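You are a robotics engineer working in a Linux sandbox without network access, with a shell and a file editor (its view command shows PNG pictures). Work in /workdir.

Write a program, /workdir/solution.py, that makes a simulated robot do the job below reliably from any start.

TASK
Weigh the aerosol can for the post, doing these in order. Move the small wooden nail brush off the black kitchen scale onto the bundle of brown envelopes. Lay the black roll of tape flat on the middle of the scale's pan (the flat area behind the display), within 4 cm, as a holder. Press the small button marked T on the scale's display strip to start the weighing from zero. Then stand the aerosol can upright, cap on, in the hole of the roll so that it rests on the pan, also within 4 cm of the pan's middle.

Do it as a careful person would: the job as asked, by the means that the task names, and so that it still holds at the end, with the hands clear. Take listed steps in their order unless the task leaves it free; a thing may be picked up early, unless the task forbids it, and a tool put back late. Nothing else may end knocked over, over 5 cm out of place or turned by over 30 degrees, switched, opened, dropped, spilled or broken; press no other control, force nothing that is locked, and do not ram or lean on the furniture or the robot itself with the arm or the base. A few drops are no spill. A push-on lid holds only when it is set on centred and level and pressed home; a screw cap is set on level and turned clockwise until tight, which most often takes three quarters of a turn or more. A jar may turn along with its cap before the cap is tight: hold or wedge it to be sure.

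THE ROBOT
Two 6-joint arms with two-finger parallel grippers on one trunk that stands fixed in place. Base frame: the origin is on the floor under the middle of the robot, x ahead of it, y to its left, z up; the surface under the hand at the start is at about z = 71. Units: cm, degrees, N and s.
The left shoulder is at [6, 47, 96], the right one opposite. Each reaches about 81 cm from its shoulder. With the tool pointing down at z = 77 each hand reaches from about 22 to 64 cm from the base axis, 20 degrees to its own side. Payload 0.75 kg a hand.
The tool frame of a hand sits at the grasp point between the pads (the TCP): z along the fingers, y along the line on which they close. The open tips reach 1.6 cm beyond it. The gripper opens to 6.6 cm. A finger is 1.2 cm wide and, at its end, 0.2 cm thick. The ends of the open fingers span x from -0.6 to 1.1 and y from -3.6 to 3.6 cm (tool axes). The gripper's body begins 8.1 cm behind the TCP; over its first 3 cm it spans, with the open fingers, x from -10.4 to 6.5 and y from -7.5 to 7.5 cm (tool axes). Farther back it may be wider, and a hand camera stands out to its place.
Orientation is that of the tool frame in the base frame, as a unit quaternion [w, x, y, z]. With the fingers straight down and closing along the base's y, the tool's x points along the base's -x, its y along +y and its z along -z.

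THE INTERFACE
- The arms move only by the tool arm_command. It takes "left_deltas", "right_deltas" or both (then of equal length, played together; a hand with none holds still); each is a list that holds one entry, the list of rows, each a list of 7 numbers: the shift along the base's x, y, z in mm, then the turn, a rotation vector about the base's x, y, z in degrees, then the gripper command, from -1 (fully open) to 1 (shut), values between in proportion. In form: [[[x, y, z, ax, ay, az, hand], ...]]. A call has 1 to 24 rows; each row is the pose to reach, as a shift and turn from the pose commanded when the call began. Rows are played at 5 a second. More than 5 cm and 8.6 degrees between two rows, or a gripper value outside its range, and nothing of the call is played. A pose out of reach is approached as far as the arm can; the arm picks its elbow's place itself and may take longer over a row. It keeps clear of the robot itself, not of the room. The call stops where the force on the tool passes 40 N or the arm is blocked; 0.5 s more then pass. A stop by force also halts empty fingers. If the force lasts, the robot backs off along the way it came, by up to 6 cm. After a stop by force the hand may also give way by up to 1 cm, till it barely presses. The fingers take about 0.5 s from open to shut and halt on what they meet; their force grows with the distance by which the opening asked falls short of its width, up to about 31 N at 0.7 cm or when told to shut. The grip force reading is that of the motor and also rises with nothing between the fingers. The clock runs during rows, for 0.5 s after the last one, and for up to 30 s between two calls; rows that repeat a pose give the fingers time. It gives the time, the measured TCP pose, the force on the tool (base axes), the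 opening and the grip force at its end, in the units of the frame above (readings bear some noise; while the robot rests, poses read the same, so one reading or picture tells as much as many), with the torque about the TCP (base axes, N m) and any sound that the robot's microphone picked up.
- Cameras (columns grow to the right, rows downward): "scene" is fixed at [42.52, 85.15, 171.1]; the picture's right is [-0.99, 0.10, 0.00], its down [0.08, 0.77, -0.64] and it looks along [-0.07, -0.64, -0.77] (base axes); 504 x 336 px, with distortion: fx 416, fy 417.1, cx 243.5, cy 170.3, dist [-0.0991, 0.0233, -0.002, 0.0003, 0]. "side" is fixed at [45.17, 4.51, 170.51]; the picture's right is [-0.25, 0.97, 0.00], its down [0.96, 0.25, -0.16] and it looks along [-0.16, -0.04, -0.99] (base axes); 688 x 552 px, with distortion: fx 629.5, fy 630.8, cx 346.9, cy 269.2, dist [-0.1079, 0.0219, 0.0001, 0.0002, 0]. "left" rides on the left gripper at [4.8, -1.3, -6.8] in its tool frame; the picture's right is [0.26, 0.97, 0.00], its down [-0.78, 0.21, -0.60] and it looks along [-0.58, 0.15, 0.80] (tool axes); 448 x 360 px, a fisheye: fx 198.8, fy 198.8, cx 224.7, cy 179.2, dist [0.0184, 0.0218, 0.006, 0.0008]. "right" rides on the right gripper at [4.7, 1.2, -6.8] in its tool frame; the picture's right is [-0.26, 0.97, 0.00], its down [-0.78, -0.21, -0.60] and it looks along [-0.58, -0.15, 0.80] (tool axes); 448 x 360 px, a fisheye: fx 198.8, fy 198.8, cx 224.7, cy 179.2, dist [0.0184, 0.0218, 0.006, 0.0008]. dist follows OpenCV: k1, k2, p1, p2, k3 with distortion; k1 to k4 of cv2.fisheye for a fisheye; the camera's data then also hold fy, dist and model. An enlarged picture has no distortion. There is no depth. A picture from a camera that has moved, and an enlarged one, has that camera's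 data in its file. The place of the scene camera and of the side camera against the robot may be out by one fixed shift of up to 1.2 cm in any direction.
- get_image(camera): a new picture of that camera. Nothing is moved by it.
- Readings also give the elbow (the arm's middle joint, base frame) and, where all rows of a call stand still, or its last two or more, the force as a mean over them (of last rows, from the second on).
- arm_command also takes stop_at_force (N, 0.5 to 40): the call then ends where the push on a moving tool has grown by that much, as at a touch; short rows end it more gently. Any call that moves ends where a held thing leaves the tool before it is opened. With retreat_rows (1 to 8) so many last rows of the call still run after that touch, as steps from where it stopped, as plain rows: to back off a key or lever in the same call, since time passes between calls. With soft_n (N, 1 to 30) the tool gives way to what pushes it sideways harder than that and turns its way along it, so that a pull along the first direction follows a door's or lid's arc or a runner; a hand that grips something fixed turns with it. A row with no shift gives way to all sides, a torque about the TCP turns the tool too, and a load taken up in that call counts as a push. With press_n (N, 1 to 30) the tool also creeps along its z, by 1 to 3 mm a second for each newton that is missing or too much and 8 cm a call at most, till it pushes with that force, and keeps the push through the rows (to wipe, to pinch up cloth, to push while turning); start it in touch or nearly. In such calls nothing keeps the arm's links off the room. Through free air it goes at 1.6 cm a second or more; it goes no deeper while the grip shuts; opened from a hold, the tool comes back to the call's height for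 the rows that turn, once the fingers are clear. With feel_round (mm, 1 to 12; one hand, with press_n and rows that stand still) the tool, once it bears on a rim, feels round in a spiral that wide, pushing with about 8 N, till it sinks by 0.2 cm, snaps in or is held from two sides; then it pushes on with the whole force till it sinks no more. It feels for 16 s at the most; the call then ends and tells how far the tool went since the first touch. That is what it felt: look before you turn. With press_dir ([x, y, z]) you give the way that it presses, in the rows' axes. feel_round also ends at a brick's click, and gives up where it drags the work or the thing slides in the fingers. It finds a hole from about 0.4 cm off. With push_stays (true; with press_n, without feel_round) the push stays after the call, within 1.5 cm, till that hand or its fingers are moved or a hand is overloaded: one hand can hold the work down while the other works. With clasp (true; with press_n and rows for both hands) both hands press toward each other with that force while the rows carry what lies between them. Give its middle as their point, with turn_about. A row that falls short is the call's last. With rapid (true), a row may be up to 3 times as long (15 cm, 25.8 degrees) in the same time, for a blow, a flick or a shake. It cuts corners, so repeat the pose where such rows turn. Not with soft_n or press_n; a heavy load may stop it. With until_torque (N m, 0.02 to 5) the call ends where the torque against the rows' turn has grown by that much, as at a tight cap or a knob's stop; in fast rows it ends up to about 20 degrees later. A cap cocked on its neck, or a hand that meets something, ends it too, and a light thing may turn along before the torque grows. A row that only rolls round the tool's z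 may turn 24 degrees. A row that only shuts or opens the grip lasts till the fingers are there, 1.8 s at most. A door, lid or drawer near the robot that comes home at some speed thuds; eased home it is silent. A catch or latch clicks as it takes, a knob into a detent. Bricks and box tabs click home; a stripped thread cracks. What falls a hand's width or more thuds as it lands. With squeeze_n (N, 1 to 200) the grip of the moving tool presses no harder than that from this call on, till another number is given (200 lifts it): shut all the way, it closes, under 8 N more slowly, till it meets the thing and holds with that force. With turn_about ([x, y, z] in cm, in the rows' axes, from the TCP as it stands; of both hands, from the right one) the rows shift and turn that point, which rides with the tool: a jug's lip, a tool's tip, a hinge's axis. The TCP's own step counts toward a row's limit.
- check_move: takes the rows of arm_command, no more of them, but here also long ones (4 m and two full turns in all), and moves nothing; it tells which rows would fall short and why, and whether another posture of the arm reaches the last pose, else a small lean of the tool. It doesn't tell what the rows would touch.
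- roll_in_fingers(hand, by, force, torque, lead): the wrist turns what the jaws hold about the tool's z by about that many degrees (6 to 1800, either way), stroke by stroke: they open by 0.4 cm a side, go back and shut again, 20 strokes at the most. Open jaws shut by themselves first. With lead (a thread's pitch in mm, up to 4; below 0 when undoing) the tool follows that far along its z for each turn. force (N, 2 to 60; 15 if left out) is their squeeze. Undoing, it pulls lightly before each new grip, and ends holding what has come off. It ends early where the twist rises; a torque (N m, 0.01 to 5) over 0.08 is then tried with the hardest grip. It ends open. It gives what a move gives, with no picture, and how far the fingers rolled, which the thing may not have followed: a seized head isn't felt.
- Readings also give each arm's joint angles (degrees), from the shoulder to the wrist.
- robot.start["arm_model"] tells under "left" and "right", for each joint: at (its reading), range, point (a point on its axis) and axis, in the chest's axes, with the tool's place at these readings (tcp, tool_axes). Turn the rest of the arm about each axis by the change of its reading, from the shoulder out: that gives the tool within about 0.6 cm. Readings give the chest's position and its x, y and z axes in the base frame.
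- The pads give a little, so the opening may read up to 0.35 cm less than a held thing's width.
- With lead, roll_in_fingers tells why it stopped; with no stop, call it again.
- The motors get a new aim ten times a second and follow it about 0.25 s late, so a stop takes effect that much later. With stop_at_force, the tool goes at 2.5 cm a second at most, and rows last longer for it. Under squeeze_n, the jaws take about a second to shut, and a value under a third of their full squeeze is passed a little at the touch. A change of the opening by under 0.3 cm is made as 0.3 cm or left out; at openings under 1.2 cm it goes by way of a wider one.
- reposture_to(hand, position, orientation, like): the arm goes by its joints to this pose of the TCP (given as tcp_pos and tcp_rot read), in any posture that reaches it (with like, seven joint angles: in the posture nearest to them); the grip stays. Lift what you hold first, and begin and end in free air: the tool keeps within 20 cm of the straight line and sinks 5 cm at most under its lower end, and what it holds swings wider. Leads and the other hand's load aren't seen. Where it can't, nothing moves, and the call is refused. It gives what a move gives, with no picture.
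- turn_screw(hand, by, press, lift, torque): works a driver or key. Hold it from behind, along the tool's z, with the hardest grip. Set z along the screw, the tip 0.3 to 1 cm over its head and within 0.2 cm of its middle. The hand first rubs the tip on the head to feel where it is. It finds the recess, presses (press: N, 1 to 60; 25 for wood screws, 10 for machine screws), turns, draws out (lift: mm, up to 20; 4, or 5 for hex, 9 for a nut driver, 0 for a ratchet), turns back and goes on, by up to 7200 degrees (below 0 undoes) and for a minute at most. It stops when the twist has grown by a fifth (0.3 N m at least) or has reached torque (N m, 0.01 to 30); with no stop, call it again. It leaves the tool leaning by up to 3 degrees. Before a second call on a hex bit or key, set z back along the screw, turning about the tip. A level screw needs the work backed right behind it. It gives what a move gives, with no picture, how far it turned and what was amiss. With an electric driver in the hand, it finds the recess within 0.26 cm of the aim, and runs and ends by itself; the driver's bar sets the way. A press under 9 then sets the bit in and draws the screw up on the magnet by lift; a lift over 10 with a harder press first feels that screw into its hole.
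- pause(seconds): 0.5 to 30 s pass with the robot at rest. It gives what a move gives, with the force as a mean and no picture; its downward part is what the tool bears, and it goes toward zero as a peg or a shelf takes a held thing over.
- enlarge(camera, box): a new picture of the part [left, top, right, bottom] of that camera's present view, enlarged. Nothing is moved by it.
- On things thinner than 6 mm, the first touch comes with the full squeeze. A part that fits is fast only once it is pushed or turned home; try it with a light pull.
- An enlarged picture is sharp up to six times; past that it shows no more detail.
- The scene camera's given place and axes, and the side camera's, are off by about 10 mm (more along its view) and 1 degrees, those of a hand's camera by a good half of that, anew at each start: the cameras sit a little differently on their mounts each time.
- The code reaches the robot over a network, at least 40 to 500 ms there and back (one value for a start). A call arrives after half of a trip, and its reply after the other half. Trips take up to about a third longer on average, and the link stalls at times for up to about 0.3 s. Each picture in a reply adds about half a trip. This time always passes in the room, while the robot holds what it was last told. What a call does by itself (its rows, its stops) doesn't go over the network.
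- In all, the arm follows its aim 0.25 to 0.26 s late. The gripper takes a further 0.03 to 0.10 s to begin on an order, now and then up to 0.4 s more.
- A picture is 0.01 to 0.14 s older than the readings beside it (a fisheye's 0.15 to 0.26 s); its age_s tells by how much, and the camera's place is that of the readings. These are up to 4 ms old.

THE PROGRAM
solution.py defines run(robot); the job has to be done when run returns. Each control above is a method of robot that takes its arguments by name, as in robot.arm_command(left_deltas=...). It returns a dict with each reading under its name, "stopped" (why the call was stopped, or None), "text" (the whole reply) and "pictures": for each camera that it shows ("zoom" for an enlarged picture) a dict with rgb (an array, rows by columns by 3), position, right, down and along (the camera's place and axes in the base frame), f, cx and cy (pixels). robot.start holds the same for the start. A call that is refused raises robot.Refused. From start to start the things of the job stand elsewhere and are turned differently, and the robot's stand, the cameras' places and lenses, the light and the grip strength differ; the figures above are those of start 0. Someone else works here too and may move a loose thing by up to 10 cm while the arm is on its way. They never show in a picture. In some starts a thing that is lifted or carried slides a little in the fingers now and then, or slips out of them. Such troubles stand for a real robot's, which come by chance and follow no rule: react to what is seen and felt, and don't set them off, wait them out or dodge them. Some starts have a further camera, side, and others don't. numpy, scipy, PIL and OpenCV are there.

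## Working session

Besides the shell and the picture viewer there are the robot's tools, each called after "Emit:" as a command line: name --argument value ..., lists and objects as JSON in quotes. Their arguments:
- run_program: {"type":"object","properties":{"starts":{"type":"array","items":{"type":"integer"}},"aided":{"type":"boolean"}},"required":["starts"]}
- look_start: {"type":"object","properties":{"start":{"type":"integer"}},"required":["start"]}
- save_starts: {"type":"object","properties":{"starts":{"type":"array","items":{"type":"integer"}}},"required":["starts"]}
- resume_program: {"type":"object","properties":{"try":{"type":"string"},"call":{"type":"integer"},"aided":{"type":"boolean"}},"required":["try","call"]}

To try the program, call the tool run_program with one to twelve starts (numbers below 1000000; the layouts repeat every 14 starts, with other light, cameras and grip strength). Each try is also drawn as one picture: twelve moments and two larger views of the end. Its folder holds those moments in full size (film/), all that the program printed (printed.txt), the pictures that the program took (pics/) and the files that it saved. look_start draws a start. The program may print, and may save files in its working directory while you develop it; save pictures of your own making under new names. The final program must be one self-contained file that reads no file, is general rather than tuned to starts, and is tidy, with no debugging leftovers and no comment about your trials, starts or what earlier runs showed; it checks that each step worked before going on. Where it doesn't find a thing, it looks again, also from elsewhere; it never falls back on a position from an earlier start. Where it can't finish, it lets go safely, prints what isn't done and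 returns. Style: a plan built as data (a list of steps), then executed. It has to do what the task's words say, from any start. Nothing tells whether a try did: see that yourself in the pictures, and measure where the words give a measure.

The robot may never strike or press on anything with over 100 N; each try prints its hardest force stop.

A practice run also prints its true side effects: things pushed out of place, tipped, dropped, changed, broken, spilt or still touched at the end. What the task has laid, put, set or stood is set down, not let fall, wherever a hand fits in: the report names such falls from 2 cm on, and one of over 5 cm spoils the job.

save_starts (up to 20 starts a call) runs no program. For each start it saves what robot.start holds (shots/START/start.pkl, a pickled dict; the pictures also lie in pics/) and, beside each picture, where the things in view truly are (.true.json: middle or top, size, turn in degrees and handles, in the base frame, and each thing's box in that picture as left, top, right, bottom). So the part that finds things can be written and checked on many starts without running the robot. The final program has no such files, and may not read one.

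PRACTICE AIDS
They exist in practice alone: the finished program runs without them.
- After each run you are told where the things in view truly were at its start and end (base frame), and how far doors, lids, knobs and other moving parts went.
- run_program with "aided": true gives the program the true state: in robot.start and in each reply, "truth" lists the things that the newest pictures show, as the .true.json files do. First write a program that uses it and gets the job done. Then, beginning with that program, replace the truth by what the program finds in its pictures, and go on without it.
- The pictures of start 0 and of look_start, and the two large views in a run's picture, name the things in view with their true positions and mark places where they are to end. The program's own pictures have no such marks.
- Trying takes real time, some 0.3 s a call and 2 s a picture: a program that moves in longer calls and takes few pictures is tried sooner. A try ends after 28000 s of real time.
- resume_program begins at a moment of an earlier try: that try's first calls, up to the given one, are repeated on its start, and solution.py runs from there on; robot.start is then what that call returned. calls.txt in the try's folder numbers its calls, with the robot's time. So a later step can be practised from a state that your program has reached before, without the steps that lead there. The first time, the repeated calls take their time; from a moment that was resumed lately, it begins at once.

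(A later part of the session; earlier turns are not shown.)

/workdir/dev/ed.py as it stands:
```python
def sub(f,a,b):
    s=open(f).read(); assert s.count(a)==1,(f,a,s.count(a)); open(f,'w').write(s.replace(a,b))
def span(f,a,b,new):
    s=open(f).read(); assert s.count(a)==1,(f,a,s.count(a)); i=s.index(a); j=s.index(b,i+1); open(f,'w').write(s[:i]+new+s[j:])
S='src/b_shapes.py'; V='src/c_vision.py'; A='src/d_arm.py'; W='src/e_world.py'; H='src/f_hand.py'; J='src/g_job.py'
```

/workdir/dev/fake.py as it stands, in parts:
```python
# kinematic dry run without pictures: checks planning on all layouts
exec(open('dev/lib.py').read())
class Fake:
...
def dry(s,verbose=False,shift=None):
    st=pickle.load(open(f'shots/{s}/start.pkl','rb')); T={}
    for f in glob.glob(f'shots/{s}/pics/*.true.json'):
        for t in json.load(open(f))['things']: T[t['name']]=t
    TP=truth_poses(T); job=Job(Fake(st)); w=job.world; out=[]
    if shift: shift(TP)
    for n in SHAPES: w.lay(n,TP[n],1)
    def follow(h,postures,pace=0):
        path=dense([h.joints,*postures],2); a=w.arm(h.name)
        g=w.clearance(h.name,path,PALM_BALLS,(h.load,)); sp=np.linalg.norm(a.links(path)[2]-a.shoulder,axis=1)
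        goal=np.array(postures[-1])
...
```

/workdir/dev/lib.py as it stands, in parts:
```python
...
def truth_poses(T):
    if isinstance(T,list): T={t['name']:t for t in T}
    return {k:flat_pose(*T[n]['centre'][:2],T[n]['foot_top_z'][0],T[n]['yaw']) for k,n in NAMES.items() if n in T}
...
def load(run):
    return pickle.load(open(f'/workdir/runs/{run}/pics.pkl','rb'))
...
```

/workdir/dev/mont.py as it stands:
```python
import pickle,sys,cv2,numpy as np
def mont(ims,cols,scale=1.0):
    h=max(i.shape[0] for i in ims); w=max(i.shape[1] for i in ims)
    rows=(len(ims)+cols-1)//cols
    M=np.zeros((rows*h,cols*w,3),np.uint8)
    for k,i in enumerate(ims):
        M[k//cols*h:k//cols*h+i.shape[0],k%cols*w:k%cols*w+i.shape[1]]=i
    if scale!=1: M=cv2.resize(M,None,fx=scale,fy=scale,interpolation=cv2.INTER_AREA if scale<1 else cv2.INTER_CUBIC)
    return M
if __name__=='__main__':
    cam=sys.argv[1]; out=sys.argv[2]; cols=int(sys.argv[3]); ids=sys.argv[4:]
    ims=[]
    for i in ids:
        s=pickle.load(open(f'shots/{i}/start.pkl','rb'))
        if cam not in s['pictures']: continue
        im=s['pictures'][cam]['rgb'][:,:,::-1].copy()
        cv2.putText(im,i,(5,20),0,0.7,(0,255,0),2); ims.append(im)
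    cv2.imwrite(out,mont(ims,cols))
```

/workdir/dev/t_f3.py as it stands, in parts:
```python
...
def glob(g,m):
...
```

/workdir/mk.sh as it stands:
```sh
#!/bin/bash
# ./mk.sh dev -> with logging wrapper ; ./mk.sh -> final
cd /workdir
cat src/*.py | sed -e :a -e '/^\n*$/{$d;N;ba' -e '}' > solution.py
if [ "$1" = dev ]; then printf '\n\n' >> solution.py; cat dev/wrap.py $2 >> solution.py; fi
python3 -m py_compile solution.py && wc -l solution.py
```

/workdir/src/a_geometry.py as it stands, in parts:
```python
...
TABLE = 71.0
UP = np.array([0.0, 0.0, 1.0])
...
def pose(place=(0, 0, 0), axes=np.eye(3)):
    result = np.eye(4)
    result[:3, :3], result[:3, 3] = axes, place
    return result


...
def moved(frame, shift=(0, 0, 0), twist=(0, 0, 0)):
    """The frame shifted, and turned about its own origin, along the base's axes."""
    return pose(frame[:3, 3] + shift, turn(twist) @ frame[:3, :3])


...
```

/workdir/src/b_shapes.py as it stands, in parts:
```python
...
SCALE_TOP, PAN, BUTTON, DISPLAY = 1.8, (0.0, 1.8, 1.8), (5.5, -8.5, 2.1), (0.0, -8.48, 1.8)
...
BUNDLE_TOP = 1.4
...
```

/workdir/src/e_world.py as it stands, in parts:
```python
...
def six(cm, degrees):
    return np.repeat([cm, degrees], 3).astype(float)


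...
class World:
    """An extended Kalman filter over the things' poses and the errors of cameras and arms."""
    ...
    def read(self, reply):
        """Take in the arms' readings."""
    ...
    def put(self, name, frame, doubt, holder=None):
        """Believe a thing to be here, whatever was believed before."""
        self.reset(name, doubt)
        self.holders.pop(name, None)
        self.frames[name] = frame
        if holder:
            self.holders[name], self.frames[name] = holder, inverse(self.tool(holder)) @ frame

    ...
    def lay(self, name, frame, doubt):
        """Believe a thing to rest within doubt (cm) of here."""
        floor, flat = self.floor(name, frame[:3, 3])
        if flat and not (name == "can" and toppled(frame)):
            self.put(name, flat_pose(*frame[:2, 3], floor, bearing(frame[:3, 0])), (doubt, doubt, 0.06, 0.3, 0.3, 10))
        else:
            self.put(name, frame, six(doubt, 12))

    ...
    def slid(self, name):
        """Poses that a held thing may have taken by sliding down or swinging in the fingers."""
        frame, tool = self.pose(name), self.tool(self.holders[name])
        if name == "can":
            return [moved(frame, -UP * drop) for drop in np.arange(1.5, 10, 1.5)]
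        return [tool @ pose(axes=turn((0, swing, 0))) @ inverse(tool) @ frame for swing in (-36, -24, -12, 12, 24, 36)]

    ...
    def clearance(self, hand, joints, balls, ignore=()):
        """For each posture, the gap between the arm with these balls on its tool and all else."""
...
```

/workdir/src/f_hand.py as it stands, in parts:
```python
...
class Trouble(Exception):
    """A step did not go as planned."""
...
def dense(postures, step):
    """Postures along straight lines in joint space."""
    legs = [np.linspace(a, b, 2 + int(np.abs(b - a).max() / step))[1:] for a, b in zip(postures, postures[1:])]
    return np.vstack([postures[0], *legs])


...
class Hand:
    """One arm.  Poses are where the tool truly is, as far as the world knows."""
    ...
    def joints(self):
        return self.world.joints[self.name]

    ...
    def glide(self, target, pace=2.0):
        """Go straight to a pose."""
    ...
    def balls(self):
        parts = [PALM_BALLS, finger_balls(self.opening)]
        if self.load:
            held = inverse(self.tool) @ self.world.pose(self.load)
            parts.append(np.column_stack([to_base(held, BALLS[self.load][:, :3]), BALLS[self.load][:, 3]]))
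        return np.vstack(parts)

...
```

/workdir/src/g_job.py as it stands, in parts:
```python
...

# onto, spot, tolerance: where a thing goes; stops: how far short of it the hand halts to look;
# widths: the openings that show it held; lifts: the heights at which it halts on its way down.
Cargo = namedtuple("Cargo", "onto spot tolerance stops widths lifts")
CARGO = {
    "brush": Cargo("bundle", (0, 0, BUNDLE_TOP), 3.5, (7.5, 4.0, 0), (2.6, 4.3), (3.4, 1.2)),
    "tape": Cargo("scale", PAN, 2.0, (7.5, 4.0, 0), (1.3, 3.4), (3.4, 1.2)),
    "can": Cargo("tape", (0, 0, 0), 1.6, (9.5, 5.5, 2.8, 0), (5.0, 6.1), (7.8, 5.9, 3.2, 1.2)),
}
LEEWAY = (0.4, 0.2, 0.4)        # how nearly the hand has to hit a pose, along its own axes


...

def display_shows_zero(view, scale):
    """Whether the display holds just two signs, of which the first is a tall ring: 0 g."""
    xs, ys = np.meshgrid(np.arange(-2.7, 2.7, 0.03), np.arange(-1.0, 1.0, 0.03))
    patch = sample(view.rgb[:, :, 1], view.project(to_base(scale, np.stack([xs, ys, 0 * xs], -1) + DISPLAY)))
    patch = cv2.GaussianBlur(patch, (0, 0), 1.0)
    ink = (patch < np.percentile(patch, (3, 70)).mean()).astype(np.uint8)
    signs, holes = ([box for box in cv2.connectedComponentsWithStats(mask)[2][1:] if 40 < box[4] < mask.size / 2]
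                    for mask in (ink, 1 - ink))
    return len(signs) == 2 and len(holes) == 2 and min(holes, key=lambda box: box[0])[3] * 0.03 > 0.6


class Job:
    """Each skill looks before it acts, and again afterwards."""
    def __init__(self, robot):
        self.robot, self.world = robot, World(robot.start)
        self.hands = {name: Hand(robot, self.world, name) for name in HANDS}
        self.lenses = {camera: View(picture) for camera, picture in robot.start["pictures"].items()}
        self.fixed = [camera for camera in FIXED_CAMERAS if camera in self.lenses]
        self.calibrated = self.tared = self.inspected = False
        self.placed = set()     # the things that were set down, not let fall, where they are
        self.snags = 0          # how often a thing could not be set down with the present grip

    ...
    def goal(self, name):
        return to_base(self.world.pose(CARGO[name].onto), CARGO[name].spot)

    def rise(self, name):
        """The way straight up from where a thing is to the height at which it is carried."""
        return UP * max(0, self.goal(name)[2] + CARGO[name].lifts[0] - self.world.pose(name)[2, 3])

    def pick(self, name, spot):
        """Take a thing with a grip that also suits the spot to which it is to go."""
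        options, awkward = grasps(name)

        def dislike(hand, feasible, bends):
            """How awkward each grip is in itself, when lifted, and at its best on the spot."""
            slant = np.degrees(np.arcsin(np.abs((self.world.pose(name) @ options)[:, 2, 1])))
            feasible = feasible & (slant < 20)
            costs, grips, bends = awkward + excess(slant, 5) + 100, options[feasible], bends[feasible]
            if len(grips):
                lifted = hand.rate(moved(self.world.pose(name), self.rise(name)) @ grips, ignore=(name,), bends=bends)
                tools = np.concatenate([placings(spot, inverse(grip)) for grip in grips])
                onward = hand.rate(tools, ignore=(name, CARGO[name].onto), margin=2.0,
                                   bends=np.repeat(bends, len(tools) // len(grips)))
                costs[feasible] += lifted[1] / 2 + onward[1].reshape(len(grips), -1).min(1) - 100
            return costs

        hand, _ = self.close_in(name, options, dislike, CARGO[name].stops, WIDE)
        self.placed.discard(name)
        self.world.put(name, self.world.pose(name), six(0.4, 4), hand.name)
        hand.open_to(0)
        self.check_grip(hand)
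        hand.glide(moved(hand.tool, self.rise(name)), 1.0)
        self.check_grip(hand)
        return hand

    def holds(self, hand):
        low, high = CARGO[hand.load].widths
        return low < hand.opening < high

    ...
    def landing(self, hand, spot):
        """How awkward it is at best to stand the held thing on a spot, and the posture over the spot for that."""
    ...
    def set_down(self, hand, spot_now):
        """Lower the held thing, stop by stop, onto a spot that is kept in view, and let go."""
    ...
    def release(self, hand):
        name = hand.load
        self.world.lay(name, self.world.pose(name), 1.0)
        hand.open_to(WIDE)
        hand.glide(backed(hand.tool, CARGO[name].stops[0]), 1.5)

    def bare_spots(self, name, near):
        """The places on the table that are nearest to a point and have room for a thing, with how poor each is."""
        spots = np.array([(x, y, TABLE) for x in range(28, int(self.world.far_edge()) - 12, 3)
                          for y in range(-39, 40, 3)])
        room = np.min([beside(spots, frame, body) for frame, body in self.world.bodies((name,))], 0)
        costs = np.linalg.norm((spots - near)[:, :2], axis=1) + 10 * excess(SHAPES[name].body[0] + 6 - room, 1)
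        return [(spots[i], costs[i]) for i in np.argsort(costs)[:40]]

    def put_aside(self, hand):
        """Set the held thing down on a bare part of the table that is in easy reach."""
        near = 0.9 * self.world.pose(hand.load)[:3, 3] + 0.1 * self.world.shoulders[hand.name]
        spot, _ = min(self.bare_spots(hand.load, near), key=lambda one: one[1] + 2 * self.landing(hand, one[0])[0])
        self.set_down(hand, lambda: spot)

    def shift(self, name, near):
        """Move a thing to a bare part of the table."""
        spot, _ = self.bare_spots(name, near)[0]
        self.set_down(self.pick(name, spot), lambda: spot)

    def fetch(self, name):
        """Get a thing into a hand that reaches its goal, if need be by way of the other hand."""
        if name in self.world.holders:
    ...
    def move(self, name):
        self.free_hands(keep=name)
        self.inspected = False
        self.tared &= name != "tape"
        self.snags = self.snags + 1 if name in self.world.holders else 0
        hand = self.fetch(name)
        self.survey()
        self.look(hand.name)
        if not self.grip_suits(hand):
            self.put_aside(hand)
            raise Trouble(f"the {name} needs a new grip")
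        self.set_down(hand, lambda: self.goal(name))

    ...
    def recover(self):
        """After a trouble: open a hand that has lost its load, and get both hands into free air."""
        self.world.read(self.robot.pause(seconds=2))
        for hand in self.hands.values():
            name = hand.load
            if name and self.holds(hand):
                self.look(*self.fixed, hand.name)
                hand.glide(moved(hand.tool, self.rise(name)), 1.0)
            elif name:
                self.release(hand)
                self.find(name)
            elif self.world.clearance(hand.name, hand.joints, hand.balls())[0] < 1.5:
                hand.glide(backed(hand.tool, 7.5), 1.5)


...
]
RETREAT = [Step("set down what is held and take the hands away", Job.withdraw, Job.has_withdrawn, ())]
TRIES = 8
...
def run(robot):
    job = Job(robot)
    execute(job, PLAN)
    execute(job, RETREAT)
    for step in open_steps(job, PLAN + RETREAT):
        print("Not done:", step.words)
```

Emit:
run_program --starts '[82,83,84,85,86,87,88,89,90,97,101,104]' --aided true

```text
start 82: the program ran to its end; ended at 202 s after 129 calls; force stops 0; side effects: none; picture: runs/032_start82/film.png
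truly, at the start (base frame, cm): nail brush middle [36.0, 1.8, 74.5], turned 129.0 degrees; bundle of envelopes middle [46.3, 32.3, 71.7], turned 163.0 degrees; duct tape middle [31.4, -25.3, 73.4], turned -47.0 degrees; kitchen scale pan top [38.8, 5.0, 72.8], turned -90.0 degrees; kitchen scale tare button middle [28.4, -0.5, 72.9], slid to -0.0 (shut 0.0, open 0.2); air freshener can middle [58.2, -8.6, 80.7], turned -10.0 degrees; lid middle [58.2, -8.6, 90.0], turned -10.0 degrees; kitchen scale middle [37.0, 5.0, 71.9], turned -90.0 degrees; front short carton flap middle [72.5, -22.1, 85.5], turned to -0.0 degrees (shut 0.0, open 160.0)
truly, at the end (base frame, cm): nail brush middle [46.5, 32.2, 74.1], turned 160.0 degrees; bundle of envelopes middle [46.3, 32.3, 71.7], turned 163.0 degrees; duct tape middle [38.5, 5.2, 75.2], turned -101.0 degrees; kitchen scale pan top [38.8, 5.0, 72.8], turned -90.0 degrees; kitchen scale tare button middle [28.4, -0.5, 72.9], slid to -0.0 (shut 0.0, open 0.2); air freshener can middle [38.6, 5.3, 82.5], turned 8.0 degrees; lid middle [38.6, 5.3, 91.8], turned 8.0 degrees
truly, parts that move: kitchen scale tare button slides from 0 (shut) to 2 (open) mm: -0 at the start, -0 to 1.3 on the way, -0 at the end; front short carton flap turns from 0 (shut) to 160 (open) degrees: -0 at the start, -0 to -0 on the way, -0 at the end; shoe box lid turns from 0 (shut) to 165 (open) degrees: -0 at the start, -0 to -0 on the way, -0 at the end; left long carton flap turns from 0 (shut) to 160 (open) degrees: 0 at the start, 0 to 0 on the way, 0 at the end; right long carton flap turns from 0 (shut) to 160 (open) degrees: 0 at the start, 0 to 0 on the way, 0 at the end
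t 200.9 cpu 31 calls 129 pics 72 troubles 0

start 83: the program ran to its end; ended at 190 s after 141 calls; force stops 0; side effects: none; picture: runs/032_start83/film.png
truly, at the start (base frame, cm): nail brush middle [42.5, 2.6, 74.5], turned 94.0 degrees; bundle of envelopes middle [59.0, 32.4, 71.7], turned -12.0 degrees; duct tape middle [45.2, -20.4, 73.4], turned -56.0 degrees; kitchen scale pan top [48.8, 5.0, 72.8], turned -90.0 degrees; kitchen scale tare button middle [38.4, -0.5, 72.9], slid to -0.0 (shut 0.0, open 0.2); air freshener can middle [60.7, -18.3, 80.7], turned -110.0 degrees; kitchen scale middle [47.0, 5.0, 71.9], turned -90.0 degrees; lid middle [60.7, -18.3, 90.0], turned -110.0 degrees
truly, at the end (base frame, cm): nail brush middle [59.2, 32.4, 74.1], turned 150.0 degrees; bundle of envelopes middle [59.0, 32.4, 71.7], turned -12.0 degrees; duct tape middle [49.0, 5.1, 75.2], turned 49.0 degrees; kitchen scale pan top [48.8, 5.0, 72.8], turned -90.0 degrees; kitchen scale tare button middle [38.4, -0.5, 72.9], slid to -0.0 (shut 0.0, open 0.2); air freshener can middle [49.1, 5.4, 82.5], turned -85.0 degrees; lid middle [49.1, 5.4, 91.8], turned -85.0 degrees
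truly, parts that move: kitchen scale tare button slides from 0 (shut) to 2 (open) mm: -0 at the start, -0 to 2 on the way, -0 at the end; front short carton flap turns from 0 (shut) to 160 (open) degrees: -0 at the start, -0 to -0 on the way, -0 at the end; shoe box lid turns from 0 (shut) to 165 (open) degrees: -0 at the start, -0 to -0 on the way, -0 at the end; left long carton flap turns from 0 (shut) to 160 (open) degrees: 0 at the start, 0 to 0 on the way, 0 at the end; right long carton flap turns from 0 (shut) to 160 (open) degrees: 0 at the start, 0 to 0 on the way, 0 at the end
t 188.9 cpu 32 calls 141 pics 78 troubles 0

start 84: the program ran to its end; ended at 198 s after 132 calls; force stops 0; side effects: none; picture: runs/032_start84/film.png
truly, at the start (base frame, cm): nail brush middle [38.5, 4.0, 74.5], turned -89.0 degrees; bundle of envelopes middle [46.2, 25.5, 71.7], turned -135.0 degrees; duct tape middle [36.6, -27.3, 73.4], turned -4.0 degrees; kitchen scale pan top [43.8, 0.0, 72.8], turned -90.0 degrees; kitchen scale tare button middle [33.4, -5.5, 72.9], slid to -0.0 (shut 0.0, open 0.2); air freshener can middle [52.4, -18.9, 80.7], turned 127.0 degrees; lid middle [52.4, -18.9, 90.0], turned 127.0 degrees; kitchen scale middle [42.0, 0.0, 71.9], turned -90.0 degrees; front short carton flap middle [77.5, -27.1, 85.5], turned to -0.0 degrees (shut 0.0, open 160.0)
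truly, at the end (base frame, cm): nail brush middle [46.4, 25.4, 74.1], turned -40.0 degrees; bundle of envelopes middle [46.2, 25.5, 71.7], turned -135.0 degrees; duct tape middle [43.6, -0.2, 75.2], turned 82.0 degrees; kitchen scale pan top [43.8, 0.0, 72.8], turned -90.0 degrees; kitchen scale tare button middle [33.4, -5.5, 72.9], slid to -0.0 (shut 0.0, open 0.2); air freshener can middle [43.6, 0.1, 82.5], turned 147.0 degrees
truly, parts that move: kitchen scale tare button slides from 0 (shut) to 2 (open) mm: -0 at the start, -0 to 0.8 on the way, -0 at the end; front short carton flap turns from 0 (shut) to 160 (open) degrees: -0 at the start, -0 to -0 on the way, -0 at the end; shoe box lid turns from 0 (shut) to 165 (open) degrees: -0 at the start, -0 to -0 on the way, -0 at the end; left long carton flap turns from 0 (shut) to 160 (open) degrees: 0 at the start, 0 to 0 on the way, 0 at the end; right long carton flap turns from 0 (shut) to 160 (open) degrees: 0 at the start, 0 to 0 on the way, 0 at the end
t 196.6 cpu 31 calls 132 pics 72 troubles 0

start 85: the program ran to its end; ended at 194 s after 132 calls; force stops 0; side effects: none; picture: runs/032_start85/film.png
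truly, at the start (base frame, cm): nail brush middle [37.7, 5.4, 74.5], turned -168.0 degrees; bundle of envelopes middle [40.1, 36.8, 71.7], turned 77.0 degrees; duct tape middle [28.4, -30.7, 73.4], turned 110.0 degrees; kitchen scale pan top [38.8, 0.0, 72.8], turned -90.0 degrees; kitchen scale tare button middle [28.4, -5.5, 72.9], slid to -0.0 (shut 0.0, open 0.2); air freshener can middle [47.1, -24.1, 80.7], turned -172.0 degrees; lid middle [47.1, -24.1, 90.0], turned -172.0 degrees; kitchen scale middle [37.0, 0.0, 71.9], turned -90.0 degrees
truly, at the end (base frame, cm): nail brush middle [40.0, 36.8, 74.1], turned -172.0 degrees; bundle of envelopes middle [40.1, 36.8, 71.7], turned 77.0 degrees; duct tape middle [38.7, -0.2, 75.2], turned -176.0 degrees; kitchen scale pan top [38.8, 0.0, 72.8], turned -90.0 degrees; kitchen scale tare button middle [28.4, -5.5, 72.9], slid to -0.0 (shut 0.0, open 0.2); air freshener can middle [38.4, 0.0, 82.5], turned -153.0 degrees; lid middle [38.4, 0.0, 91.8], turned -153.0 degrees
truly, parts that move: kitchen scale tare button slides from 0 (shut) to 2 (open) mm: -0 at the start, -0 to 2 on the way, -0 at the end; shoe box lid turns from 0 (shut) to 165 (open) degrees: -0 at the start, -0 to -0 on the way, -0 at the end; front short carton flap turns from 0 (shut) to 160 (open) degrees: -0 at the start, -0 to -0 on the way, -0 at the end; left long carton flap turns from 0 (shut) to 160 (open) degrees: 0 at the start, 0 to 0 on the way, 0 at the end; right long carton flap turns from 0 (shut) to 160 (open) degrees: 0 at the start, 0 to 0 on the way, 0 at the end
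t 192.4 cpu 30 calls 132 pics 72 troubles 0

start 86: the program ran to its end; ended at 187 s after 131 calls; force stops 0; side effects: none; picture: runs/032_start86/film.png
truly, at the start (base frame, cm): nail brush middle [43.5, -3.1, 74.5], turned 95.0 degrees; bundle of envelopes middle [53.3, 22.5, 71.7], turned -109.0 degrees; duct tape middle [41.4, -29.4, 73.4], turned 97.0 degrees; kitchen scale pan top [48.8, 0.0, 72.8], turned -90.0 degrees; kitchen scale tare button middle [38.4, -5.5, 72.9], slid to -0.0 (shut 0.0, open 0.2); air freshener can middle [69.4, -17.2, 80.7], turned 128.0 degrees; kitchen scale middle [47.0, 0.0, 71.9], turned -90.0 degrees; lid middle [69.4, -17.2, 90.0], turned 128.0 degrees
truly, at the end (base frame, cm): nail brush middle [53.5, 22.4, 74.1], turned 80.0 degrees; bundle of envelopes middle [53.3, 22.5, 71.7], turned -109.0 degrees; duct tape middle [48.7, -0.4, 75.2], turned 49.0 degrees; kitchen scale pan top [48.8, 0.0, 72.8], turned -90.0 degrees; kitchen scale tare button middle [38.4, -5.5, 72.9], slid to -0.0 (shut 0.0, open 0.2); air freshener can middle [48.7, -0.1, 82.5], turned 148.0 degrees
truly, parts that move: kitchen scale tare button slides from 0 (shut) to 2 (open) mm: -0 at the start, -0 to 1 on the way, -0 at the end; shoe box lid turns from 0 (shut) to 165 (open) degrees: -0 at the start, -0 to -0 on the way, -0 at the end; front short carton flap turns from 0 (shut) to 160 (open) degrees: -0 at the start, -0 to -0 on the way, -0 at the end; left long carton flap turns from 0 (shut) to 160 (open) degrees: 0 at the start, 0 to 0 on the way, 0 at the end; right long carton flap turns from 0 (shut) to 160 (open) degrees: 0 at the start, 0 to 0 on the way, 0 at the end
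t 185.6 cpu 33 calls 131 pics 72 troubles 0

start 87: the program ran to its end; ended at 175 s after 130 calls; force stops 0; side effects: none; picture: runs/032_start87/film.png
truly, at the start (base frame, cm): nail brush middle [47.3, 6.7, 74.5], turned 18.0 degrees; bundle of envelopes middle [60.0, 30.1, 71.7], turned 178.0 degrees; duct tape middle [39.5, -22.8, 73.4], turned 126.0 degrees; kitchen scale pan top [48.8, 5.0, 72.8], turned -90.0 degrees; kitchen scale tare button middle [38.4, -0.5, 72.9], slid to -0.0 (shut 0.0, open 0.2); air freshener can middle [62.7, -19.8, 80.7], turned -17.0 degrees; kitchen scale middle [47.0, 5.0, 71.9], turned -90.0 degrees; lid middle [62.7, -19.8, 90.0], turned -17.0 degrees
truly, at the end (base frame, cm): nail brush middle [60.2, 30.2, 74.1], turned 10.0 degrees; bundle of envelopes middle [60.0, 30.1, 71.7], turned 178.0 degrees; duct tape middle [48.8, 4.5, 75.2], turned 50.0 degrees; kitchen scale pan top [48.8, 5.0, 72.8], turned -90.0 degrees; kitchen scale tare button middle [38.4, -0.5, 72.9], slid to -0.0 (shut 0.0, open 0.2); air freshener can middle [48.8, 4.6, 82.5], turned 7.0 degrees; lid middle [48.8, 4.6, 91.8], turned 7.0 degrees
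truly, parts that move: kitchen scale tare button slides from 0 (shut) to 2 (open) mm: -0 at the start, -0 to 0.7 on the way, -0 at the end; shoe box lid turns from 0 (shut) to 165 (open) degrees: -0 at the start, -0 to -0 on the way, -0 at the end; front short carton flap turns from 0 (shut) to 160 (open) degrees: -0 at the start, -0 to -0 on the way, -0 at the end; left long carton flap turns from 0 (shut) to 160 (open) degrees: 0 at the start, 0 to 0 on the way, 0 at the end; right long carton flap turns from 0 (shut) to 160 (open) degrees: 0 at the start, 0 to 0 on the way, 0 at the end
t 174.4 cpu 30 calls 130 pics 72 troubles 0

start 88: the program ran to its end; ended at 213 s after 129 calls; force stops 0; side effects: none; picture: runs/032_start88/film.png
truly, at the start (base frame, cm): nail brush middle [38.8, 10.2, 74.5], turned 14.0 degrees; bundle of envelopes middle [48.3, 31.0, 71.7], turned -159.0 degrees; duct tape middle [33.6, -15.2, 73.4], turned 30.0 degrees; kitchen scale pan top [43.8, 5.0, 72.8], turned -90.0 degrees; kitchen scale tare button middle [33.4, -0.5, 72.9], slid to -0.0 (shut 0.0, open 0.2); air freshener can middle [56.4, -16.1, 80.7], turned 44.0 degrees; lid middle [56.4, -16.1, 90.0], turned 44.0 degrees; kitchen scale middle [42.0, 5.0, 71.9], turned -90.0 degrees
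truly, at the end (base frame, cm): nail brush middle [48.4, 31.1, 74.1], turned 20.0 degrees; bundle of envelopes middle [48.3, 31.0, 71.7], turned -159.0 degrees; duct tape middle [43.4, 4.7, 75.2], turned -37.0 degrees; kitchen scale pan top [43.8, 5.0, 72.8], turned -90.0 degrees; kitchen scale tare button middle [33.4, -0.5, 72.9], slid to -0.0 (shut 0.0, open 0.2); air freshener can middle [43.3, 4.7, 82.5], turned 65.0 degrees; lid middle [43.3, 4.7, 91.8], turned 65.0 degrees
truly, parts that move: kitchen scale tare button slides from 0 (shut) to 2 (open) mm: -0 at the start, -0 to 2 on the way, -0 at the end; shoe box lid turns from 0 (shut) to 165 (open) degrees: -0 at the start, -0 to -0 on the way, -0 at the end; front short carton flap turns from 0 (shut) to 160 (open) degrees: -0 at the start, -0 to -0 on the way, -0 at the end; left long carton flap turns from 0 (shut) to 160 (open) degrees: 0 at the start, 0 to 0 on the way, 0 at the end; right long carton flap turns from 0 (shut) to 160 (open) degrees: 0 at the start, 0 to 0 on the way, 0 at the end
t 211.2 cpu 32 calls 129 pics 72 troubles 0

start 89: the program ran to its end; ended at 180 s after 136 calls; force stops 0; side effects: none; picture: runs/032_start89/film.png
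truly, at the start (base frame, cm): nail brush middle [38.7, -6.6, 74.5], turned 131.0 degrees; bundle of envelopes middle [44.9, 33.4, 71.7], turned 86.0 degrees; duct tape middle [33.6, -20.9, 73.4], turned -95.0 degrees; kitchen scale pan top [43.8, -5.0, 72.8], turned -90.0 degrees; kitchen scale tare button middle [33.4, -10.5, 72.9], slid to -0.0 (shut 0.0, open 0.2); air freshener can middle [60.5, -24.8, 80.7], turned 2.0 degrees; lid middle [60.5, -24.8, 90.0], turned 2.0 degrees; kitchen scale middle [42.0, -5.0, 71.9], turned -90.0 degrees
truly, at the end (base frame, cm): nail brush middle [45.4, 32.8, 74.1], turned -151.0 degrees; bundle of envelopes middle [45.2, 33.4, 71.7], turned 87.0 degrees; duct tape middle [43.4, -5.1, 75.2], turned -130.0 degrees; kitchen scale pan top [43.8, -5.0, 72.8], turned -90.0 degrees; kitchen scale tare button middle [33.4, -10.5, 72.9], slid to -0.0 (shut 0.0, open 0.2); air freshener can middle [43.3, -4.8, 82.5], turned 33.0 degrees
truly, parts that move: kitchen scale tare button slides from 0 (shut) to 2 (open) mm: -0 at the start, -0 to 1.5 on the way, -0 at the end; front short carton flap turns from 0 (shut) to 160 (open) degrees: -0 at the start, -0 to -0 on the way, -0 at the end; left long carton flap turns from 0 (shut) to 160 (open) degrees: 0 at the start, 0 to 0 on the way, 0 at the end; right long carton flap turns from 0 (shut) to 160 (open) degrees: 0 at the start, 0 to 0 on the way, 0 at the end
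t 179.1 cpu 33 calls 136 pics 77 troubles 0

start 90: the program ran to its end; ended at 177 s after 129 calls; force stops 0; side effects: none; picture: runs/032_start90/film.png
truly, at the start (base frame, cm): nail brush middle [47.4, 9.7, 74.5], turned -7.0 degrees; bundle of envelopes middle [63.2, 28.8, 71.7], turned 59.0 degrees; duct tape middle [45.4, -16.5, 73.4], turned 50.0 degrees; kitchen scale pan top [48.8, 5.0, 72.8], turned -90.0 degrees; kitchen scale tare button middle [38.4, -0.5, 72.9], slid to -0.0 (shut 0.0, open 0.2); air freshener can middle [67.5, -17.7, 80.7], turned 9.0 degrees; kitchen scale middle [47.0, 5.0, 71.9], turned -90.0 degrees; lid middle [67.5, -17.7, 90.0], turned 9.0 degrees
truly, at the end (base frame, cm): nail brush middle [63.3, 28.7, 74.1], turned -9.0 degrees; bundle of envelopes middle [63.2, 28.8, 71.7], turned 59.0 degrees; duct tape middle [49.0, 4.8, 75.2], turned -7.0 degrees; kitchen scale pan top [48.8, 5.0, 72.8], turned -90.0 degrees; kitchen scale tare button middle [38.4, -0.5, 72.9], slid to -0.0 (shut 0.0, open 0.2); air freshener can middle [49.0, 4.9, 82.5], turned 30.0 degrees; lid middle [49.0, 4.9, 91.8], turned 30.0 degrees
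truly, parts that move: kitchen scale tare button slides from 0 (shut) to 2 (open) mm: -0 at the start, -0 to 1.8 on the way, -0 at the end; shoe box lid turns from 0 (shut) to 165 (open) degrees: -0 at the start, -0 to -0 on the way, -0 at the end; front short carton flap turns from 0 (shut) to 160 (open) degrees: -0 at the start, -0 to -0 on the way, -0 at the end; left long carton flap turns from 0 (shut) to 160 (open) degrees: 0 at the start, 0 to 0 on the way, 0 at the end; right long carton flap turns from 0 (shut) to 160 (open) degrees: 0 at the start, 0 to 0 on the way, 0 at the end
t 176.5 cpu 29 calls 129 pics 72 troubles 0

start 97: the program ran to its end; ended at 210 s after 133 calls; force stops 0; side effects: none; picture: runs/032_start97/film.png
truly, at the start (base frame, cm): nail brush middle [42.5, 2.6, 74.5], turned 94.0 degrees; bundle of envelopes middle [59.0, 32.4, 71.7], turned -12.0 degrees; duct tape middle [45.2, -20.4, 73.4], turned -56.0 degrees; kitchen scale pan top [48.8, 5.0, 72.8], turned -90.0 degrees; kitchen scale tare button middle [38.4, -0.5, 72.9], slid to -0.0 (shut 0.0, open 0.2); air freshener can middle [60.7, -18.3, 80.7], turned -110.0 degrees; lid middle [60.7, -18.3, 90.0], turned -110.0 degrees; kitchen scale middle [47.0, 5.0, 71.9], turned -90.0 degrees
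truly, at the end (base frame, cm): nail brush middle [59.4, 32.4, 74.1], turned 150.0 degrees; bundle of envelopes middle [59.0, 32.4, 71.7], turned -12.0 degrees; duct tape middle [48.6, 4.8, 75.2], turned 52.0 degrees; kitchen scale pan top [48.8, 5.0, 72.8], turned -90.0 degrees; kitchen scale tare button middle [38.4, -0.5, 72.9], slid to -0.0 (shut 0.0, open 0.2); air freshener can middle [48.6, 4.8, 82.5], turned -95.0 degrees; lid middle [48.6, 4.8, 91.8], turned -95.0 degrees
truly, parts that move: kitchen scale tare button slides from 0 (shut) to 2 (open) mm: -0 at the start, -0 to 1.2 on the way, -0 at the end; shoe box lid turns from 0 (shut) to 165 (open) degrees: -0 at the start, -0 to -0 on the way, -0 at the end; front short carton flap turns from 0 (shut) to 160 (open) degrees: -0 at the start, -0 to -0 on the way, -0 at the end; left long carton flap turns from 0 (shut) to 160 (open) degrees: 0 at the start, 0 to 0 on the way, 0 at the end; right long carton flap turns from 0 (shut) to 160 (open) degrees: 0 at the start, 0 to 0 on the way, 0 at the end
t 208.6 cpu 29 calls 133 pics 72 troubles 0

start 101: the program ran to its end; ended at 232 s after 139 calls; force stops 0; side effects: none; picture: runs/032_start101/film.png
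truly, at the start (base frame, cm): nail brush middle [47.3, 6.7, 74.5], turned 18.0 degrees; bundle of envelopes middle [60.0, 30.1, 71.7], turned 178.0 degrees; duct tape middle [39.5, -22.8, 73.4], turned 126.0 degrees; kitchen scale pan top [48.8, 5.0, 72.8], turned -90.0 degrees; kitchen scale tare button middle [38.4, -0.5, 72.9], slid to -0.0 (shut 0.0, open 0.2); air freshener can middle [62.7, -19.8, 80.7], turned -17.0 degrees; lid middle [62.7, -19.8, 90.0], turned -17.0 degrees; kitchen scale middle [47.0, 5.0, 71.9], turned -90.0 degrees
truly, at the end (base frame, cm): nail brush middle [60.3, 30.1, 74.1], turned 11.0 degrees; bundle of envelopes middle [60.0, 30.1, 71.7], turned 178.0 degrees; duct tape middle [48.9, 4.6, 75.2], turned 38.0 degrees; kitchen scale pan top [48.8, 5.0, 72.8], turned -90.0 degrees; kitchen scale tare button middle [38.4, -0.5, 72.9], slid to -0.0 (shut 0.0, open 0.2); air freshener can middle [48.8, 4.8, 82.5], turned 12.0 degrees; lid middle [48.8, 4.8, 91.8], turned 12.0 degrees
truly, parts that move: kitchen scale tare button slides from 0 (shut) to 2 (open) mm: -0 at the start, -0 to 1.9 on the way, -0 at the end; shoe box lid turns from 0 (shut) to 165 (open) degrees: -0 at the start, -0 to -0 on the way, -0 at the end; front short carton flap turns from 0 (shut) to 160 (open) degrees: -0 at the start, -0 to -0 on the way, -0 at the end; left long carton flap turns from 0 (shut) to 160 (open) degrees: 0 at the start, 0 to 0 on the way, 0 at the end; right long carton flap turns from 0 (shut) to 160 (open) degrees: 0 at the start, 0 to 0 on the way, 0 at the end
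t 229.9 cpu 31 calls 139 pics 78 troubles 0

start 104: the program ran to its end; ended at 208 s after 129 calls; force stops 0; side effects: none; picture: runs/032_start104/film.png
truly, at the start (base frame, cm): nail brush middle [47.4, 9.7, 74.5], turned -7.0 degrees; bundle of envelopes middle [63.2, 28.8, 71.7], turned 59.0 degrees; duct tape middle [45.4, -16.5, 73.4], turned 50.0 degrees; kitchen scale pan top [48.8, 5.0, 72.8], turned -90.0 degrees; kitchen scale tare button middle [38.4, -0.5, 72.9], slid to -0.0 (shut 0.0, open 0.2); air freshener can middle [67.5, -17.7, 80.7], turned 9.0 degrees; kitchen scale middle [47.0, 5.0, 71.9], turned -90.0 degrees; lid middle [67.5, -17.7, 90.0], turned 9.0 degrees
truly, at the end (base frame, cm): nail brush middle [63.5, 28.7, 74.1], turned -10.0 degrees; bundle of envelopes middle [63.2, 28.8, 71.7], turned 59.0 degrees; duct tape middle [49.3, 4.9, 75.2], turned -12.0 degrees; kitchen scale pan top [48.8, 5.0, 72.8], turned -90.0 degrees; kitchen scale tare button middle [38.4, -0.5, 72.9], slid to -0.0 (shut 0.0, open 0.2); air freshener can middle [49.4, 5.1, 82.5], turned 35.0 degrees; lid middle [49.4, 5.1, 91.8], turned 35.0 degrees
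truly, parts that move: kitchen scale tare button slides from 0 (shut) to 2 (open) mm: -0 at the start, -0 to 1.2 on the way, -0 at the end; shoe box lid turns from 0 (shut) to 165 (open) degrees: -0 at the start, -0 to -0 on the way, -0 at the end; front short carton flap turns from 0 (shut) to 160 (open) degrees: -0 at the start, -0 to -0 on the way, -0 at the end; left long carton flap turns from 0 (shut) to 160 (open) degrees: 0 at the start, 0 to 0 on the way, 0 at the end; right long carton flap turns from 0 (shut) to 160 (open) degrees: 0 at the start, 0 to 0 on the way, 0 at the end
t 206.2 cpu 27 calls 129 pics 72 troubles 0
```

```bash
cd /workdir && python3 - <<'EOF'
exec(open('dev/ed.py').read())
span(J,'# onto, spot, tolerance','LEEWAY =','''# onto, spot, tolerance: where a thing goes; stops: how far short of it the hand halts to look;
# widths: the openings that show it held; height: how far over the table it is carried;
# lifts: how far over its spot it halts on its way down.
Cargo = namedtuple("Cargo", "onto spot tolerance stops widths height lifts")
CARGO = {
    "brush": Cargo("bundle", (0, 0, BUNDLE_TOP), 3.5, (7.5, 4.0, 0), (2.6, 4.3), 4.8, (3.4, 1.2)),
    "tape": Cargo("scale", PAN, 2.0, (7.5, 4.0, 0), (1.3, 3.4), 5.2, (3.4, 1.2)),
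    "can": Cargo("tape", (0, 0, 0), 1.6, (9.5, 5.5, 2.8, 0), (5.0, 6.1), 9.6, (7.8, 5.9, 3.2, 1.2)),
}
''')
sub(J,"UP * max(0, self.goal(name)[2] + CARGO[name].lifts[0] - self.world.pose(name)[2, 3])","UP * max(0, TABLE + CARGO[name].height - self.world.pose(name)[2, 3])")
EOF
cat > dev/t_fuzz.py <<'EOF'
# control-flow fuzz: no pictures, random troubles; must never crash and should end with free hands
exec(open('dev/lib.py').read())
import random,traceback,io,contextlib
class Fake:
    class Refused(Exception): pass
    def __init__(s,st): s.start=st
    def pause(s,seconds): return None
def fuzz(seed):
    R=random.Random(seed); s=seed%14; p=R.choice([0.01,0.03,0.1]); miss=R.choice([0.0,0.03,0.15])
    st=pickle.load(open(f'shots/{s}/start.pkl','rb')); T={}
    for f in glob.glob(f'shots/{s}/pics/*.true.json'):
        for t in json.load(open(f))['things']: T[t['name']]=t
    TP=truth_poses(T); gone={}; jobs=[]
    def follow(h,postures,pace=0):
        w=h.world; path=dense([h.joints,*postures],2); h.heard='click'
        if R.random()<p:
            w.joints[h.name]=path[R.randrange(len(path))]
            if h.load and R.random()<0.4: w.openings[h.name]=0
            raise Trouble('stop')
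        w.joints[h.name]=np.array(postures[-1])
        if h.load and R.random()<p: w.put(h.load,R.choice(w.slid(h.load)[:3]),six(1,5),h.name)
    def flip(h,q): h.world.joints[h.name]=q
    def open_to(h,o): h.world.openings[h.name]=o if o or not h.load else {'brush':3.5,'tape':2,'can':5.6}[h.load]
    def observe(w,n,c,v):
        if n in w.frames and n not in w.holders: TP[n]=w.pose(n)
        if gone.get(n,0)>0: gone[n]-=1; return False
        if R.random()<miss/8: gone[n]=R.choice([2,6,12,25,60]); return False
        if n not in w.frames: w.lay(n,TP[n],1)
        return True
    _read=World.read
    World.read=lambda w,r:_read(w,r) if r else None
    Hand.follow=follow; Hand.flip_wrist=flip; Hand.open_to=open_to; World.observe=observe; Job.take=lambda *a:None; Job.calibrate=lambda *a:None
    globals()['display_shows_zero']=lambda *a:R.random()>2*p
    out=io.StringIO()
    try:
        with contextlib.redirect_stdout(out): run(Fake(st))
    except Exception: print(seed,'CRASH',traceback.format_exc()[-500:])
    finally: World.read=_read
    L=out.getvalue().splitlines(); nd=[l for l in L if l.startswith('Not')]
    if nd: print(seed,p,miss,len(L),nd[0][10:40],'| HELD' if 'what is held' in nd[-1] else '|',[l for l in L if l.startswith('Trouble')][-1:])
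for seed in range(int(sys.argv[1]),int(sys.argv[2])): fuzz(seed)
print('done')
EOF
(OMP_NUM_THREADS=1 timeout 550 python3 dev/t_fuzz.py 0 45 > /tmp/f1.txt 2>&1 & OMP_NUM_THREADS=1 timeout 550 python3 dev/t_fuzz.py 45 90 > /tmp/f2.txt 2>&1; wait); cat /tmp/f1.txt /tmp/f2.txt | cut -c1-200 | head -50
```

```text
1 0.01 0.15 14 find the things | ['Trouble: the tape is nowhere to be seen']
9 0.03 0.15 16 find the things | ['Trouble: the tape is nowhere to be seen']
20 0.1 0.15 19 find the things | ['Trouble: stop']
23 0.03 0.0 23 move the nail brush onto the e | HELD ["Trouble: the left hand doesn't reach the place for the brush"]
28 0.01 0.15 15 find the things | ['Trouble: the bundle is nowhere to be seen']
30 0.1 0.03 15 press T to weigh from zero | ['Trouble: stop']
35 0.1 0.03 15 find the things | ['Trouble: stop']
37 0.1 0.15 20 find the things | ['Trouble: the bundle is nowhere to be seen']
44 0.03 0.15 15 find the things | ['Trouble: stop']
done
51 0.01 0.15 14 find the things | ['Trouble: the brush is nowhere to be seen']
53 0.1 0.0 23 move the nail brush onto the e | HELD ["Trouble: the left hand doesn't reach the place for the brush"]
71 0.03 0.15 15 find the things | ['Trouble: the can is nowhere to be seen']
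75 0.03 0.15 15 find the things | ['Trouble: the scale is nowhere to be seen']
85 0.01 0.15 14 find the things | ['Trouble: stop']
86 0.01 0.15 15 find the things | ['Trouble: the bundle is nowhere to be seen']
87 0.01 0.15 15 find the things | ['Trouble: the scale is nowhere to be seen']
89 0.01 0.15 13 find the things | ['Trouble: the tape is nowhere to be seen']
done
```

```bash
cd /workdir && python3 - <<'EOF'
exec(open('dev/ed.py').read())
span(J,'    def put_aside(self, hand):','    def shift','''    def put_aside(self, hand):
        """Set the held thing down on a bare part of the table in easy reach; failing that, right under the hand."""
        near = 0.9 * self.world.pose(hand.load)[:3, 3] + 0.1 * self.world.shoulders[hand.name]
        spot, _ = min(self.bare_spots(hand.load, near), key=lambda one: one[1] + 2 * self.landing(hand, one[0])[0])
        if self.snags < 5 and self.landing(hand, spot)[0] < 100:
            self.set_down(hand, lambda: spot)
            return
        for _ in range(3):
            gap = self.world.clearance(hand.name, hand.joints, hand.balls(), (hand.load,))[0]
            hand.glide(moved(hand.tool, -UP * max(gap, 0)), 0.5)
        self.release(hand)

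''')
sub(J,'''        self.snags = self.snags + 1 if name in self.world.holders else 0
''','')
sub(J,"# how often a thing could not be set down with the present grip","# how many troubles there were with the present grip")
sub(J,'''        self.placed.discard(name)
''','''        self.placed.discard(name)
        self.snags = 0
''')
sub(J,'''            if name and self.holds(hand):
''','''            if name and self.holds(hand):
                self.snags += 1
''')
EOF
cat > dev/f_lower.py <<'EOF'
_l0=Job.landing; _pk=Job.pick; _N={}
def _pick(job,name,spot):
    _N[name]=_N.get(name,0)+1; return _pk(job,name,spot)
def _landing(job,hand,spot):
    c,p=_l0(job,hand,spot); return (c+200 if _N[hand.load]==1 and hand.load!='can' else c),p
Job.pick=_pick; Job.landing=_landing
EOF
for s in 23 53; do python3 dev/t_fuzz.py $s $((s+1)); done; ./mk.sh dev dev/f_lower.py
```

```text
done
done
1630 solution.py
```

Emit:
run_program --starts '[6]' --aided true

```text
start 6: the program ran to its end; ended at 228 s after 171 calls; force stops 0; side effects: none; picture: runs/033_start6/film.png
truly, at the start (base frame, cm): nail brush middle [47.4, 9.7, 74.5], turned -7.0 degrees; bundle of envelopes middle [63.2, 28.8, 71.7], turned 59.0 degrees; duct tape middle [45.4, -16.5, 73.4], turned 50.0 degrees; kitchen scale pan top [48.8, 5.0, 72.8], turned -90.0 degrees; kitchen scale tare button middle [38.4, -0.5, 72.9], slid to -0.0 (shut 0.0, open 0.2); air freshener can middle [67.5, -17.7, 80.7], turned 9.0 degrees; lid middle [67.5, -17.7, 90.0], turned 9.0 degrees; kitchen scale middle [47.0, 5.0, 71.9], turned -90.0 degrees; front short carton flap middle [82.5, -22.1, 85.5], turned to -0.0 degrees (shut 0.0, open 160.0)
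truly, at the end (base frame, cm): nail brush middle [63.3, 28.7, 74.1], turned -2.0 degrees; bundle of envelopes middle [63.2, 28.8, 71.7], turned 59.0 degrees; duct tape middle [49.0, 4.9, 75.2], turned -6.0 degrees; kitchen scale pan top [48.8, 5.0, 72.8], turned -90.0 degrees; kitchen scale tare button middle [38.4, -0.5, 72.9], slid to -0.0 (shut 0.0, open 0.2); air freshener can middle [48.9, 5.1, 82.5], turned 35.0 degrees; lid middle [48.9, 5.1, 91.8], turned 35.0 degrees
truly, parts that move: kitchen scale tare button slides from 0 (shut) to 2 (open) mm: -0 at the start, -0 to 2 on the way, -0 at the end; front short carton flap turns from 0 (shut) to 160 (open) degrees: -0 at the start, -0 to -0 on the way, -0 at the end; shoe box lid turns from 0 (shut) to 165 (open) degrees: -0 at the start, -0 to -0 on the way, -0 at the end; left long carton flap turns from 0 (shut) to 160 (open) degrees: 0 at the start, 0 to 0 on the way, 0 at the end; right long carton flap turns from 0 (shut) to 160 (open) degrees: 0 at the start, 0 to 0 on the way, 0 at the end
Trouble: the brush needs a new grip
Trouble: the tape needs a new grip
t 227.0 cpu 32 calls 171 pics 92 troubles 2
```

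```bash
cd /workdir && ./mk.sh && python3 dev/unused.py; awk 'length>120{print FNR": "length}' solution.py; grep -n -i "truth\|open(\|pickle\|trial\|debug\|earlier\|_say\|print(" solution.py; md5sum solution.py; cp -r src /tmp/src_final1; sed -n '/^# -* the plan/,$p' solution.py
```

```text
1546 solution.py
unused def run
unused local search_flat score
unused local search_flat score
unused local search_flat score
1529:            print("Trouble:", trouble)
1546:        print("Not done:", step.words)
b3ceb6bb850b6a0e716472946ac758b1  solution.py
# ---------------------------------------------------------------- the plan

Step = namedtuple("Step", "words act check about")
PLAN = [
    Step("find the things", Job.prepare, Job.ready, ()),
    Step("have the can upright, and off the scale till its turn", Job.shelve_can, Job.can_waits, ()),
    Step("move the nail brush onto the envelopes", Job.move, Job.rests, ("brush",)),
    Step("lay the roll of tape on the middle of the pan", Job.move, Job.rests, ("tape",)),
    Step("press T to weigh from zero", Job.tare, Job.is_tared, ()),
    Step("stand the can in the roll", Job.move, Job.rests, ("can",)),
    Step("take the hands away and look it all over", Job.inspect, Job.is_inspected, ()),
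]
RETREAT = [Step("set down what is held and take the hands away", Job.withdraw, Job.has_withdrawn, ())]
TRIES = 8


def open_steps(job, plan):
    return [step for step in plan if not step.check(job, *step.about)]


def attempt(job, act, *about):
    """Do one thing; after a trouble, get back into a safe state."""
    for action, arguments in ((act, about), (Job.recover, ()), (Job.recover, ())):
        try:
            return action(job, *arguments)
        except (Trouble, job.robot.Refused) as trouble:
            print("Trouble:", trouble)


def execute(job, plan):
    """Work on the first step whose check fails, till none is left or one has used up its tries."""
    tries = dict.fromkeys(plan, TRIES)
    while open_steps(job, plan) and tries[open_steps(job, plan)[0]]:
        step = open_steps(job, plan)[0]
        tries[step] -= 1
        attempt(job, step.act, *step.about)


def run(robot):
    job = Job(robot)
    execute(job, PLAN)
    execute(job, RETREAT)
    for step in open_steps(job, PLAN + RETREAT):
        print("Not done:", step.words)
```

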